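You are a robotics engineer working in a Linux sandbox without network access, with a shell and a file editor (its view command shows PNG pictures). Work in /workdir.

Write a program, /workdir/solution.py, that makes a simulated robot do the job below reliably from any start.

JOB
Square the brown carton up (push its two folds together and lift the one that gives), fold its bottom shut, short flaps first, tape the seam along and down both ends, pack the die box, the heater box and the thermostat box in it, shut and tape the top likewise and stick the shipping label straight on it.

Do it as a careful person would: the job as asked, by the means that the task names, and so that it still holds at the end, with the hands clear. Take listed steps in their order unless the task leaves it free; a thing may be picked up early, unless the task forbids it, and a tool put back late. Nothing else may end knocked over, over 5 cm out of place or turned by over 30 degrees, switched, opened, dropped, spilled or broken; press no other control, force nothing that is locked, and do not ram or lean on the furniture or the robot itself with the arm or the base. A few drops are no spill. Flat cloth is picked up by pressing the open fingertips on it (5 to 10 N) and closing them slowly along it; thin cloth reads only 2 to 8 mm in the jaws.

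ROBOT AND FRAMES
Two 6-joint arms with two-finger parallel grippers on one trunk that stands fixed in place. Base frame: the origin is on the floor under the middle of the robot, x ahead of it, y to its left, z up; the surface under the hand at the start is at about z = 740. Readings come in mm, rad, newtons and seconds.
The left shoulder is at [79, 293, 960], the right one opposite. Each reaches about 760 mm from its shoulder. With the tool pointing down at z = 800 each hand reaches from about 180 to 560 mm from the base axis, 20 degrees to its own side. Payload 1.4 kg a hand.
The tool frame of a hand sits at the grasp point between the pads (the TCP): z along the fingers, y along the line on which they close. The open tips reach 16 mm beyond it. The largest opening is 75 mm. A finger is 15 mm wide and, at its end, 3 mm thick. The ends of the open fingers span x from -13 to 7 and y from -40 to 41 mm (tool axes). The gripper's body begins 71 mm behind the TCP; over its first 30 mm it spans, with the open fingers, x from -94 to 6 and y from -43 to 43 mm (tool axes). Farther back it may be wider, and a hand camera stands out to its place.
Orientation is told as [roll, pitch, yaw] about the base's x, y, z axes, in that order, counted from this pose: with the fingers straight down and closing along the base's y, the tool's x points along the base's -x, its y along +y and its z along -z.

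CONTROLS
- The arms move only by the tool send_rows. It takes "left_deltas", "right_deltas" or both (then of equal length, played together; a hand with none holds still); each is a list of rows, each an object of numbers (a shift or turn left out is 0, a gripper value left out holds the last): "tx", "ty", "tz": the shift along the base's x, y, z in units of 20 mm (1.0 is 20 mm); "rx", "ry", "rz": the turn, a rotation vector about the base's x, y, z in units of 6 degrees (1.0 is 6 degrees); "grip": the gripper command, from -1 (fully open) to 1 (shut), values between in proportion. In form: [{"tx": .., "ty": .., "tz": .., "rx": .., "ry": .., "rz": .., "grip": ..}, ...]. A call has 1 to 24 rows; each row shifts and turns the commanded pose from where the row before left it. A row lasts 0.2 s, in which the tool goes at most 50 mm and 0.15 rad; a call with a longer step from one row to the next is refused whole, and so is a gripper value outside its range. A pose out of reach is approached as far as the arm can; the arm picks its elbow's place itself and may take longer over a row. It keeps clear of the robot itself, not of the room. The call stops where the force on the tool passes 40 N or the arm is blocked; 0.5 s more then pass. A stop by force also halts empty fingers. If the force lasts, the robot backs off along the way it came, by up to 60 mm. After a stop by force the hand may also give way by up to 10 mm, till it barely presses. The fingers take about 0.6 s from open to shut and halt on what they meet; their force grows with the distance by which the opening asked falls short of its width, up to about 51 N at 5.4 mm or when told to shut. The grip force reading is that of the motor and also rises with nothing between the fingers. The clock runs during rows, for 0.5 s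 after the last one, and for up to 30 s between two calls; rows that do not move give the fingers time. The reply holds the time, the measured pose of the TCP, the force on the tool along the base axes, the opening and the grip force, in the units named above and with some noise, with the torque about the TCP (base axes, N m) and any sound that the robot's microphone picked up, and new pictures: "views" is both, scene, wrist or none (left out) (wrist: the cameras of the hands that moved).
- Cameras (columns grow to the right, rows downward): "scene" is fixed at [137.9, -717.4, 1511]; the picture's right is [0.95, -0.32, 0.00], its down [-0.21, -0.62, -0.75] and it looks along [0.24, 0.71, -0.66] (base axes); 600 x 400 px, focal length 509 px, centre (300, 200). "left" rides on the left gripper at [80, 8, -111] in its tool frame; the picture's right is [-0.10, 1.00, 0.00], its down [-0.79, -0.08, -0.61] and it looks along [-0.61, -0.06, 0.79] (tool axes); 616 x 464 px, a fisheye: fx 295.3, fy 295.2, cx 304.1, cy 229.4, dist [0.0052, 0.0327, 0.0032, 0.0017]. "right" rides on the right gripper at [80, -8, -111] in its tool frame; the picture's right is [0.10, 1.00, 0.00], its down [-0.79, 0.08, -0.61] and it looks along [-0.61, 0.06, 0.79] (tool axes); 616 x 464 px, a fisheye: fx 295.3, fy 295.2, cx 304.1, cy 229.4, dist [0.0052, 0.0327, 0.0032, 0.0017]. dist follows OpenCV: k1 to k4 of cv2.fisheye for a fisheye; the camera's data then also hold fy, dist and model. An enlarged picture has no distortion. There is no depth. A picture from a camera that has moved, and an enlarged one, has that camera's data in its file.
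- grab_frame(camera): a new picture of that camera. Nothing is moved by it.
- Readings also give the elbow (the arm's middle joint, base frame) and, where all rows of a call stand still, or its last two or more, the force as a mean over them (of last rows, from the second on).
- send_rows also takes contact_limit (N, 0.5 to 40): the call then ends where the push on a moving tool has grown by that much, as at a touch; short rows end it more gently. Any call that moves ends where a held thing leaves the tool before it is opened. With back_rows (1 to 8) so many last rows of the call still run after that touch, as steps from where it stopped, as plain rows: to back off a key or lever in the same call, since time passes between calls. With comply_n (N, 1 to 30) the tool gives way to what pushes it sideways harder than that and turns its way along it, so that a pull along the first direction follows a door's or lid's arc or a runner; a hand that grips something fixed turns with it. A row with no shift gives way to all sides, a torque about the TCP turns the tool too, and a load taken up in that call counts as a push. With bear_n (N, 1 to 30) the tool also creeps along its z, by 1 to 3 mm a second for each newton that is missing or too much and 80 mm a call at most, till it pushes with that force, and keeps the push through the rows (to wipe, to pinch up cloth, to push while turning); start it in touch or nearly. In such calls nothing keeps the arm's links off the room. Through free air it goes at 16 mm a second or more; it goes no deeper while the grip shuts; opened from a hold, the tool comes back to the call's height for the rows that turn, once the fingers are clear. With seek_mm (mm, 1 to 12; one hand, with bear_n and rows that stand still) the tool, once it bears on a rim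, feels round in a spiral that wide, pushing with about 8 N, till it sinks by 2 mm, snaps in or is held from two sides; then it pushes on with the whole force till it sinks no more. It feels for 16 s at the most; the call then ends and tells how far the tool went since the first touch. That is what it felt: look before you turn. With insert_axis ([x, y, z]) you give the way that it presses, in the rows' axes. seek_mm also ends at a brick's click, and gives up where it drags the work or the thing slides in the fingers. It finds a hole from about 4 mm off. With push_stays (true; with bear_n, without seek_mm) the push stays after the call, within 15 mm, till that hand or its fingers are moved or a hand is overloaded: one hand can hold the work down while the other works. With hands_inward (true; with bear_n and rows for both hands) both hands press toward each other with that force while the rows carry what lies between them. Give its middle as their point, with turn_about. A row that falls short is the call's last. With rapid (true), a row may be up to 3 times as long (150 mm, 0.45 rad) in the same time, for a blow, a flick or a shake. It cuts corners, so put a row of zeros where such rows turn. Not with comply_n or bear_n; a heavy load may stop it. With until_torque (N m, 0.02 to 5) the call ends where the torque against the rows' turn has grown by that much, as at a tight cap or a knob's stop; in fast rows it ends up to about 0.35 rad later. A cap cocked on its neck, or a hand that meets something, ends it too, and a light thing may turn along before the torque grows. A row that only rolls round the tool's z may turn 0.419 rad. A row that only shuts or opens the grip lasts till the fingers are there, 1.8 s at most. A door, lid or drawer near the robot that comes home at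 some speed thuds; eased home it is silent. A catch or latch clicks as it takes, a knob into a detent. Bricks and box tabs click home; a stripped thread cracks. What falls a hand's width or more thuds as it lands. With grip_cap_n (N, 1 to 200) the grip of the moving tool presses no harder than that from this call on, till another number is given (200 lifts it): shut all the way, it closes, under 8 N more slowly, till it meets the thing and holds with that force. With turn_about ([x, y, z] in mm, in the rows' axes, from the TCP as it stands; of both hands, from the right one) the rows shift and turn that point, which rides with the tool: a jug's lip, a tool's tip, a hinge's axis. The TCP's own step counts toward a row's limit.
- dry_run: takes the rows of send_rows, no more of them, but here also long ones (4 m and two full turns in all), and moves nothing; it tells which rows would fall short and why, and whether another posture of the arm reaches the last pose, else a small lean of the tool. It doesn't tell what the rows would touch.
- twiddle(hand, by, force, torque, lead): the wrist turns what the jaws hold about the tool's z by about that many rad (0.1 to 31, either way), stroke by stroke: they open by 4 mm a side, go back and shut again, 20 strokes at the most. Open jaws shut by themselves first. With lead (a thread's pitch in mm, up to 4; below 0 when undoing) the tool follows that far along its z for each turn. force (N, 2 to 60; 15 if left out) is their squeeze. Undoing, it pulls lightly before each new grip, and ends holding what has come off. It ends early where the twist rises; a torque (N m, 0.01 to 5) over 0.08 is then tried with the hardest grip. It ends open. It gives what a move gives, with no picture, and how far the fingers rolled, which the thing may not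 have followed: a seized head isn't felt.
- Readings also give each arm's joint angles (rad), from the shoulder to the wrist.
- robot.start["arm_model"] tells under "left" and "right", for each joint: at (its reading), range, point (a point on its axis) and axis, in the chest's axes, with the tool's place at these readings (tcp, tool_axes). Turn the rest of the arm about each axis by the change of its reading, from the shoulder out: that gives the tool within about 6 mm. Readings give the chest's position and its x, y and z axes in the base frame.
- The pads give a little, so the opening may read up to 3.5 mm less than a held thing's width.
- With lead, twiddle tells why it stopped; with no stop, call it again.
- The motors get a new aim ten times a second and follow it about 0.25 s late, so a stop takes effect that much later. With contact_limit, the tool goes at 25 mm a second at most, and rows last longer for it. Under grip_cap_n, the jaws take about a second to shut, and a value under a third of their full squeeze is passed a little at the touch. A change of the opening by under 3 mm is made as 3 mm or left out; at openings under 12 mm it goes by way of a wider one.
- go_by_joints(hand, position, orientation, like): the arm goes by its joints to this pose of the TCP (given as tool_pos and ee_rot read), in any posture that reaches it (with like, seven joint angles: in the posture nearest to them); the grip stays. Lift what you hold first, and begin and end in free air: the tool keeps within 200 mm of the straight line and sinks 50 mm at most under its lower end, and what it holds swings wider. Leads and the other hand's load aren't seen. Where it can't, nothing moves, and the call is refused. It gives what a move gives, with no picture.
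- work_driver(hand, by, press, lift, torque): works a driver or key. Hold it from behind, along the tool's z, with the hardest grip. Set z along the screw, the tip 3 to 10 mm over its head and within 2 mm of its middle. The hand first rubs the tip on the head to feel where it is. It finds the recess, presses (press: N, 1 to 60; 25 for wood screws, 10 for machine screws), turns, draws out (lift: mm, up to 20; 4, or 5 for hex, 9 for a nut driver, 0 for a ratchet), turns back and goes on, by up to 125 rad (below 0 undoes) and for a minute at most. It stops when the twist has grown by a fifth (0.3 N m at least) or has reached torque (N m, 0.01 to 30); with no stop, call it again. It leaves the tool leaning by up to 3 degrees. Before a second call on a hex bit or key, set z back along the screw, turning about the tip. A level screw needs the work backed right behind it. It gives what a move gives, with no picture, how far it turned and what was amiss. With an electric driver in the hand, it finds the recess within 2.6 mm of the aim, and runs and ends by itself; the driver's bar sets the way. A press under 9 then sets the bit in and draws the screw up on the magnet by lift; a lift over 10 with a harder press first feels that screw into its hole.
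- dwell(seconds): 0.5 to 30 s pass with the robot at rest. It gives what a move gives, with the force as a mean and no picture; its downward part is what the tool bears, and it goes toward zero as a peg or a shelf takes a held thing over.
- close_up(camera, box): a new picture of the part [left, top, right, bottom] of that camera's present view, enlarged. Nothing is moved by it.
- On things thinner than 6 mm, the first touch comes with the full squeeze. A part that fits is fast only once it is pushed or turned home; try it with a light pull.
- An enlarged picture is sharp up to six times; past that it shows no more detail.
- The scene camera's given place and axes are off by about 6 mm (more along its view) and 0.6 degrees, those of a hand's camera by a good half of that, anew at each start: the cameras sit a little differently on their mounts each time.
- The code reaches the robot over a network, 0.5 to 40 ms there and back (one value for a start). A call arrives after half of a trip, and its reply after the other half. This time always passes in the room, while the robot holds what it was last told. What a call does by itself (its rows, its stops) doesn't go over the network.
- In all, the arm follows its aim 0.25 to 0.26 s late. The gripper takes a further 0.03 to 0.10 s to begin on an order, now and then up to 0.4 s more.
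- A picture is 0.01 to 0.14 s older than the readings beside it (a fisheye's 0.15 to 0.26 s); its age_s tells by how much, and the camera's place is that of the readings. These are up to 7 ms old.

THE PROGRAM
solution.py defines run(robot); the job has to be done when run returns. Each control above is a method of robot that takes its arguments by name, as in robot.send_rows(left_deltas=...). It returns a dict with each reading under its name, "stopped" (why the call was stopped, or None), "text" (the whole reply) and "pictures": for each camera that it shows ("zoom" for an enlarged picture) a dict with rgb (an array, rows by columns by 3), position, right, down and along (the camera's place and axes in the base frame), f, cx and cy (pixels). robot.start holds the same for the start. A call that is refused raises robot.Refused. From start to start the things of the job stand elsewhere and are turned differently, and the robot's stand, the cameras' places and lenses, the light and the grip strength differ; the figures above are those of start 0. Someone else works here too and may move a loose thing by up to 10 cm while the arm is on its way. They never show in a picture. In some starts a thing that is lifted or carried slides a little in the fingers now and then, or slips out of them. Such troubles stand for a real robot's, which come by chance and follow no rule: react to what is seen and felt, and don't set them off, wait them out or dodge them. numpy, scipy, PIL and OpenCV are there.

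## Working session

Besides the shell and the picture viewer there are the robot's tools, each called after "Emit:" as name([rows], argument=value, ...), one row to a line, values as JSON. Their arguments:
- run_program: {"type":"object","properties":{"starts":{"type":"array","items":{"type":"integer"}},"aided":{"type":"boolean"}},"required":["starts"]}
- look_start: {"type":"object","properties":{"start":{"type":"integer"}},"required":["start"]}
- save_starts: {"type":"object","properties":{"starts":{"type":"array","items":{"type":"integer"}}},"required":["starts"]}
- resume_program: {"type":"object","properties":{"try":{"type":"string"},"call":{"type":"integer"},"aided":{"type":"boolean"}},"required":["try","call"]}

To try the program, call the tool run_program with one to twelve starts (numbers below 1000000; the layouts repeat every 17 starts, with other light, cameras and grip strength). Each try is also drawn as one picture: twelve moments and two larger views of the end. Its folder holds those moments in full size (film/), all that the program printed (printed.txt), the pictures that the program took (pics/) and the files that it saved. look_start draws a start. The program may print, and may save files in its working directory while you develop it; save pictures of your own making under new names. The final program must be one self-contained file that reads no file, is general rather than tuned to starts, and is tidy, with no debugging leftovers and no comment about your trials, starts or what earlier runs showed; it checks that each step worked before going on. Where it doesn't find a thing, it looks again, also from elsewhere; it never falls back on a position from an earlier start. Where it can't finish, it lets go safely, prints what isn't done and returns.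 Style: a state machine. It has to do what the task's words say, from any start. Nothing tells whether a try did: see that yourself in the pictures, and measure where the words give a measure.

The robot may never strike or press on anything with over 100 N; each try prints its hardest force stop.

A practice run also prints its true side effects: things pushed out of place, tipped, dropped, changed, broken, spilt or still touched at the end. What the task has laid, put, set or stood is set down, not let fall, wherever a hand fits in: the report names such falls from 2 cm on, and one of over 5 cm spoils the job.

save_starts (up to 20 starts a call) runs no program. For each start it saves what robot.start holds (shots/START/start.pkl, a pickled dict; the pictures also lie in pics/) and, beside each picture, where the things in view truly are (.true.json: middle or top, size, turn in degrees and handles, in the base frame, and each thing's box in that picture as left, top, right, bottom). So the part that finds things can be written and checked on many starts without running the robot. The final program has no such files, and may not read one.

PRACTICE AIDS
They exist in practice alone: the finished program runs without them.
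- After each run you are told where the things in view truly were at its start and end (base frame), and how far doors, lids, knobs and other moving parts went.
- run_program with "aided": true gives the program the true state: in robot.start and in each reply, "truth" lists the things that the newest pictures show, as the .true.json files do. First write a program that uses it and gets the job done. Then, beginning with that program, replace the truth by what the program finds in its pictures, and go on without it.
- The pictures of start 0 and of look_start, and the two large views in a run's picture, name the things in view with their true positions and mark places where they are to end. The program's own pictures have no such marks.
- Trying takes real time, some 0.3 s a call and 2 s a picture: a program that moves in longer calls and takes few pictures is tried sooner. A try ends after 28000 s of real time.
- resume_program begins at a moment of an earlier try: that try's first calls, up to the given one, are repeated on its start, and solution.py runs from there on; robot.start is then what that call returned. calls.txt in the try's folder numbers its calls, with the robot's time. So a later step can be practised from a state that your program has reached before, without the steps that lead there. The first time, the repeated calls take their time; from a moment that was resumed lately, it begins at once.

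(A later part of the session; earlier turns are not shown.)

```bash
cd /workdir; cat dev/lib.py; cat dev/e12_stood.py
```

```text
def carton(b):
    c = b.T['brown carton']; C = V(*c['centre']); C[2]=740
    return C, rz(c['yaw'])@EX, rz(c['yaw'])@EY, c['yaw']
def drag(b, C1, yaw1):
    C,u,v,yaw=carton(b)
    def pts(s,out,z,F=0):
        c=C+s*(C1-C); y=yaw+s*(yaw1-yaw); uu=rz(y)@EX; R=rz(y+90)@DOWN; vv=rz(y)@EY
        return Goal(c-(104+out[0])*uu+z[0]*EZ,rot(vv,-10)@R,1,push=F*uu), Goal(c+(244+out[1])*uu+z[1]*EZ,rot(vv,10)@R,1,push=-F*uu)
    def go(ps,**kw): b.move(left=[p[0] for p in ps],right=[p[1] for p in ps],**kw)
    go([pts(0,(10,10),(80,80)),pts(0,(10,10),(25,25))],settle=2)
    go([pts(0,(10,10),(-4,-4))],speed=60); b.show('down')
    z=V(*[b.where(h)[2]-740 for h in HANDS])
    go([pts(0,(10,10),z),pts(0,(-10,-10),z)],speed=30); b.show('touch')
    o=((C-104*u-b.where('left'))@u,(b.where('right')-C-244*u)@u); print(o)
    go([pts(0,o,z,3),pts(0,o,z,6)],speed=40); b.show('squeezed')
    go([pts(0,o,z+18,6)]+[pts(s,o,z+18,6) for s in (0.33,0.67,1)],speed=60); b.show('carried'); cstate(b,cam='scene',walls=True)
    go([pts(1,o,z+4,6),pts(1,o,z+4),pts(1,(10,10),z+6),pts(1,(12,12),(40,40))],speed=60); cstate(b,f'want {C1} {yaw1}',cam='scene',walls=True)
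def square(b, top=100, h=8, F=16):
    C,u,v,yaw=carton(b)
    R0 = rz(yaw+90)@DOWN
    RL = rot(v,-28)@R0; RR = rot(v,25)@R0
    L = C - 100*u; Rr = C + 240*u
    b.move(left=Goal(L-12*u+25*EZ,RL,1), right=Goal(Rr+18*u+25*EZ,RR,1),settle=2)
    b.move(left=Goal(L-12*u-4*EZ), right=Goal(Rr+18*u-4*EZ),speed=60); b.show('down')
    zr=b.where('right')[2]+0.32*b.now['right_contact_force'][2]
    dn=-7*EZ; Rr[2]=zr+h
    b.move(left=Goal(push=dn), right=Goal(Rr+12*u),speed=40); b.settle(['right'],0.7); b.show('near')
    L=b.where('left'); Rr=L+346*u; Rr[2]=zr+h
    b.move(right=Goal(Rr-18*u),speed=25); b.show('touch')
    P0=b.where('right'); print('span',(P0-b.where('left'))@u)
    if (P0-b.where('left'))@u<336: raise Trouble('over')
    b.move(left=[Goal(push=(F-4)*u*k/4+dn) for k in (1,2,3,4)], right=[Goal(P0,push=-F*u*k/4) for k in (1.5,2,3,4)],speed=50); b.show('push')
    H = P0-140*(cosd(2)*u+sind(2)*EZ)
    for a,F in ((8,16),(15,16),(25,12),(40,4),(55,2),(70,2),(85,2),(top,2)):
        P = H+140*(cosd(a)*u+sind(a)*EZ); d=unit(P-L)
        b.move(left=Goal(R=rot(v,-max(28,a-60))@R0,push=max(0,F-4)*d+dn), right=Goal(P,rot(v,25+min(a,40)*0.3)@R0,push=-F*d),speed=60)
        if a in (8,15,25,55,85,top): b.show(f'a{a} chord {norm(b.where("right")-b.where("left")):.1f}'); cstate(b,cam='scene',walls=True)
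        if a==25 and b.T['left wall']['now']<10: raise Trouble('flat')
    return C,u,v,H,L
def chuck(a,x0,be=-30):
    return frame(cosd(be)*a-sind(be)*x0,x=cosd(be)*x0+sind(be)*a)
HEEL=(-7,0,16)
TCP=(0,0,0)
def standing(b):
    F,K,L,R=[V(*b.T[n]['centre']) for n in ('brown carton','back wall','left wall','right wall')]
    O=(L+R)/2; u=unit((R-L)*V(1,1,0)); v=np.cross(EZ,u)
    return O,u,v
def tilted(u,v,lat,pitch):
    # fingers closing along u; lat>0: pointing toward +u; pitch>0: pointing toward +v
    z=unit(-EZ+math.tan(math.radians(lat))*u+math.tan(math.radians(pitch))*v)
    return frame(z,y=-u)
def boxpose(b):
    O,_,_=standing(b); u=rz(b.T['brown carton']['yaw'])@EX
    return O,u,np.cross(EZ,u)
def poke(b,h,P,n,lat,pitch=15):
    # fingers closing along n, pointing toward n by lat, and away from the shoulder by pitch
    r=unit((P-b.arm[h].base)*V(1,1,0)); w=np.cross(EZ,n); w=w if w@r>0 else -w
    z=unit(-EZ+math.tan(math.radians(lat))*n+math.tan(math.radians(pitch))*w)
    return frame(z,y=np.cross(EZ,w))
def swing(b,O1,yaw1,dz=20,F=6):
    b.pic('scene'); O,u,v=boxpose(b); yaw=heading(u); O1=V(O1[0],O1[1],O[2])
    def pts(s,out,z,F=0):
        c=O+s*(O1-O)+z*EZ; uu=rz(yaw+s*(yaw1-yaw))@EX; vv=np.cross(EZ,uu)
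        return Goal(c-(106+out)*uu,tilted(uu,vv,30,10),1,push=F*uu), Goal(c+(106+out)*uu,tilted(uu,vv,-28,22),1,push=-F*uu)
    def go(ps,**kw): b.move(left=[p[0] for p in ps],right=[p[1] for p in ps],**kw)
    go([pts(0,25,110),pts(0,20,dz)],settle=2)
    go([pts(0,0,dz,2),pts(0,0,dz,F)],speed=40); b.show('squeezed')
    go([pts(0,0,dz+12,F)]+[pts(s,0,dz+12,F) for s in (0.33,0.67,1)],speed=60,turn=25); b.show('carried'); cstate(b,cam='scene',walls=True)
    go([pts(1,0,dz-1,F),pts(1,0,dz-1),pts(1,20,dz),pts(1,25,110)],speed=80); cstate(b,f'want {O1} {yaw1}',cam='scene',walls=True)
LO=np.array([-2.583,-1.536,0.035,-1.536,0.035,-2.059]); HI=np.array([3.019,2.059,3.054,1.536,3.107,2.059])
def aik(h,p,R):
    s=1 if h=='left' else -1
    x,z=R[:,0],R[:,2]
    W=p-166.35*z-44*x
    base=V(60,300*s,960)
    az=math.atan2(W[1]-base[1],W[0]-base[0]); r=V(math.cos(az),math.sin(az),0); l=V(-r[1],r[0],0)
    q5=math.acos(np.clip(-s*(z@l),-1,1)); P=math.atan2(z@r,z[2])
    if P<-1.0: P+=2*math.pi
    d=math.sin(P)*r+math.cos(P)*EZ; k=math.cos(P)*r-math.sin(P)*EZ
    w4=W-74*d; a=(w4-base)@r-20; b=w4[2]-base[2]
    L1,L2,off=264.0,math.hypot(60,245),math.atan2(60,245)
    c=(a*a+b*b-L1*L1-L2*L2)/(2*L1*L2)
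    e=math.acos(np.clip(c,-1,1))
    q2=math.atan2(a,b)-math.atan2(L2*math.sin(e),L1+L2*math.cos(e)); q3=e+off
    q6=-s*math.atan2(np.cross(k,x)@z,k@x)
    q=V(-s*az,q2,q3,P-q2-q3,q5,q6)
    m=np.degrees(np.minimum(q-LO,HI-q)); 
    m[2]=min(m[2],math.degrees(e)-15) if c<1 else -(math.hypot(a,b)-L1-L2)-15
    return q,m.min()
def poke(b,h,Ps,n,lat,want=15):
    r=unit((Ps[0]-b.arm[h].base)*V(1,1,0)); w=np.cross(EZ,n); w=w if w@r>0 else -w
    best=None
    for pitch in range(5,50,5):
        R=frame(unit(-EZ+math.tan(math.radians(lat))*n+math.tan(math.radians(pitch))*w),y=np.cross(EZ,w))
        m=min(aik(h,P-TIP*R[:,2],R)[1] for P in Ps)
        if best is None or m>best[0]: best=(m,R,pitch)
        if m>=want and pitch>=15: break
    print('poke',h,best[2],round(best[0]))
    return best[1]
def gunR(n,t,phi):
    u=cosd(phi)*n+sind(phi)*t; v=sind(phi)*n-cosd(phi)*t
    return np.column_stack([u,v,np.cross(u,v)])
GP=V(-62,-19,-4); GAM=33
RG=rot(EY,-GAM)@rz(180)@DOWN
ROLLER=RG.T@(V(141,-50,0)-GP)
def gstate(b):
    g=b.T.get('red tape gun'); print('   gun',g and {k:v for k,v in g.items() if k not in('name','box')}, [x['name'] for x in b.newest if 'tape' in x['name']])
def look(b,p,w=90):
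    if not hasattr(b,'sc'): b.sc=b.pic('scene')
    uv=project(b.sc,p); b.zoom('scene',[uv[0]-w,uv[1]-w*2/3,uv[0]+w,uv[1]+w*2/3])
def learn(b,h,gain=0.8,rigid=None,point=(0,0,TIP)):
    arm=b.arm[h]; q=arm.q; err=q-b.joints(h)
    if rigid is not None:
        p,R,pts,ax=arm.fk(q); J=arm.levers(p+R@V(*point),pts,ax).T
        w=(J.T@rigid)/arm.STIFFNESS
        err=err-w*(rigid@J@err)/(rigid@J@w)
    arm.bias=getattr(arm,'bias',np.zeros(6))+gain*err
def troller(b):
    g=b.T['red tape gun']; c=V(*g['centre']); d=unit(V(*g['handles'][0])-c)
    tl=g['tilt']; w=None
    w0=rz(g['yaw']-90)@EX; w=unit(sind(tl)*w0+cosd(tl)*EZ); w=unit(w-d*(w@d))
    u=rot(w,-11.5)@(-d); v=np.cross(w,u)
    return c+141*u-50*v
def tipR(n,side,lat,pitch,twist):
    w=side*np.cross(EZ,n)
    z=unit(-EZ+math.tan(math.radians(lat))*n+math.tan(math.radians(pitch))*w)
    return frame(z,y=np.cross(EZ,w))@rz(twist)
def lean(h,spots,side,lats=(30,38,46)):
    best=None
    for lat in lats:
        for pitch in range(-10,55,10):
            for twist in (0,-25,25):
                m=min(aik(h,P-TIP*tipR(n,side,lat,pitch,twist)[:,2],tipR(n,side,lat,pitch,twist))[1] for P,n in spots)
                sc=min(m,28)-0.1*(lat-30)-0.05*abs(pitch-10)-0.08*abs(twist)
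                if best is None or sc>best[0]: best=(sc,m,(side,lat,pitch,twist))
    print('lean',h,round(best[1]),best[2])
    return best[2]
class Clamp:
    def __init__(s,b,half,path):
        s.b=b; s.half=half
        s.L=lean('left',[(M-half*rz(a)@EX,rz(a)@EX) for M,a in path],1)
        s.R=lean('right',[(M+half*rz(a)@EX,-rz(a)@EX) for M,a in path],-1)
    def goals(s,M,a,out=0,F=None,spin=0):
        n=rz(a)@EX; Q=rot(n,spin)
        return (Goal(M-(s.half+out)*n,Q@tipR(n,*s.L),1,push=None if F is None else F*n),
                Goal(M+(s.half+out)*n,Q@tipR(-n,*s.R),1,push=None if F is None else -F*n))
    def go(s,steps,**kw):
        ps=[s.goals(*x) for x in steps]
        ok=s.b.move(left=[p[0] for p in ps],right=[p[1] for p in ps],**kw)
        if not ok: raise Trouble('stop')
def turn(b,O,a0,O1,a1,half,F=6,dz=20,lift=6):
    path=[(O+s*(O1-O)+dz*EZ,a0+s*(a1-a0)) for s in np.linspace(0,1,7)]
    c=Clamp(b,half,path+[(M+70*EZ,a) for M,a in (path[0],path[-1])])
    M=path[0][0]; c.go([(M+70*EZ,a0,25),(M,a0,18)],settle=3)
    c.go([(M,a0,0,2),(M,a0,0,F)],speed=40); b.show('squeezed')
    c.go([(M+lift*EZ,a,0,F) for M,a in path],speed=70,turn=30); b.show('carried')
    M=path[-1][0]; c.go([(M,a1,0,F),(M,a1,0,0),(M,a1,20),(M+70*EZ,a1,25)],speed=80); cstate(b,f'want {O1} {a1}',cam='scene',walls=True)
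def over(b,S): pass
TCP=(0,0,0)
def stood(b,S):
    C,u,v,yaw=carton(b)
    du=(V(*b.T['back wall']['centre'])-C)@u
    xend=385; v0=-51; v1=(xend-C[0])+72; P1=v1-146; g=50
    def goal(ff,vh,zh,r=45,grip=None):
        f=-cosd(ff)*v+sind(ff)*EZ; z=-cosd(g)*f+sind(g)*u
        return Goal(C+(du-10)*u+vh*v+zh*EZ+r*f,frame(z,x=-(cosd(g)*u+sind(g)*f)),grip,point=TCP)
    b.move(right=Goal(V(380,-380,950),DOWN))
    b.move(left=[goal(25,v0,133,120,-1),goal(25,v0,133,45)],settle=3); b.show('around'); cfull(b); b.pic('left')
    b.move(left=[goal(25,v0,143,45,1)],hold=4); b.show('pinched'); cfull(b)
    for ff,vh,zh in ((45,v0-10,200),(70,P1,240),(80,P1+77,212),(88,v1,172)):
        b.move(left=goal(ff,vh,zh),speed=60,turn=25); b.show(f'ff{ff}',['left']); cfull(b)
    b.move(left=[goal(88,v1,172,45,0)],hold=3); b.move(left=[goal(88,v1,172,120)]); cfull(b)
def run(robot): stages(robot,over,stood)
```

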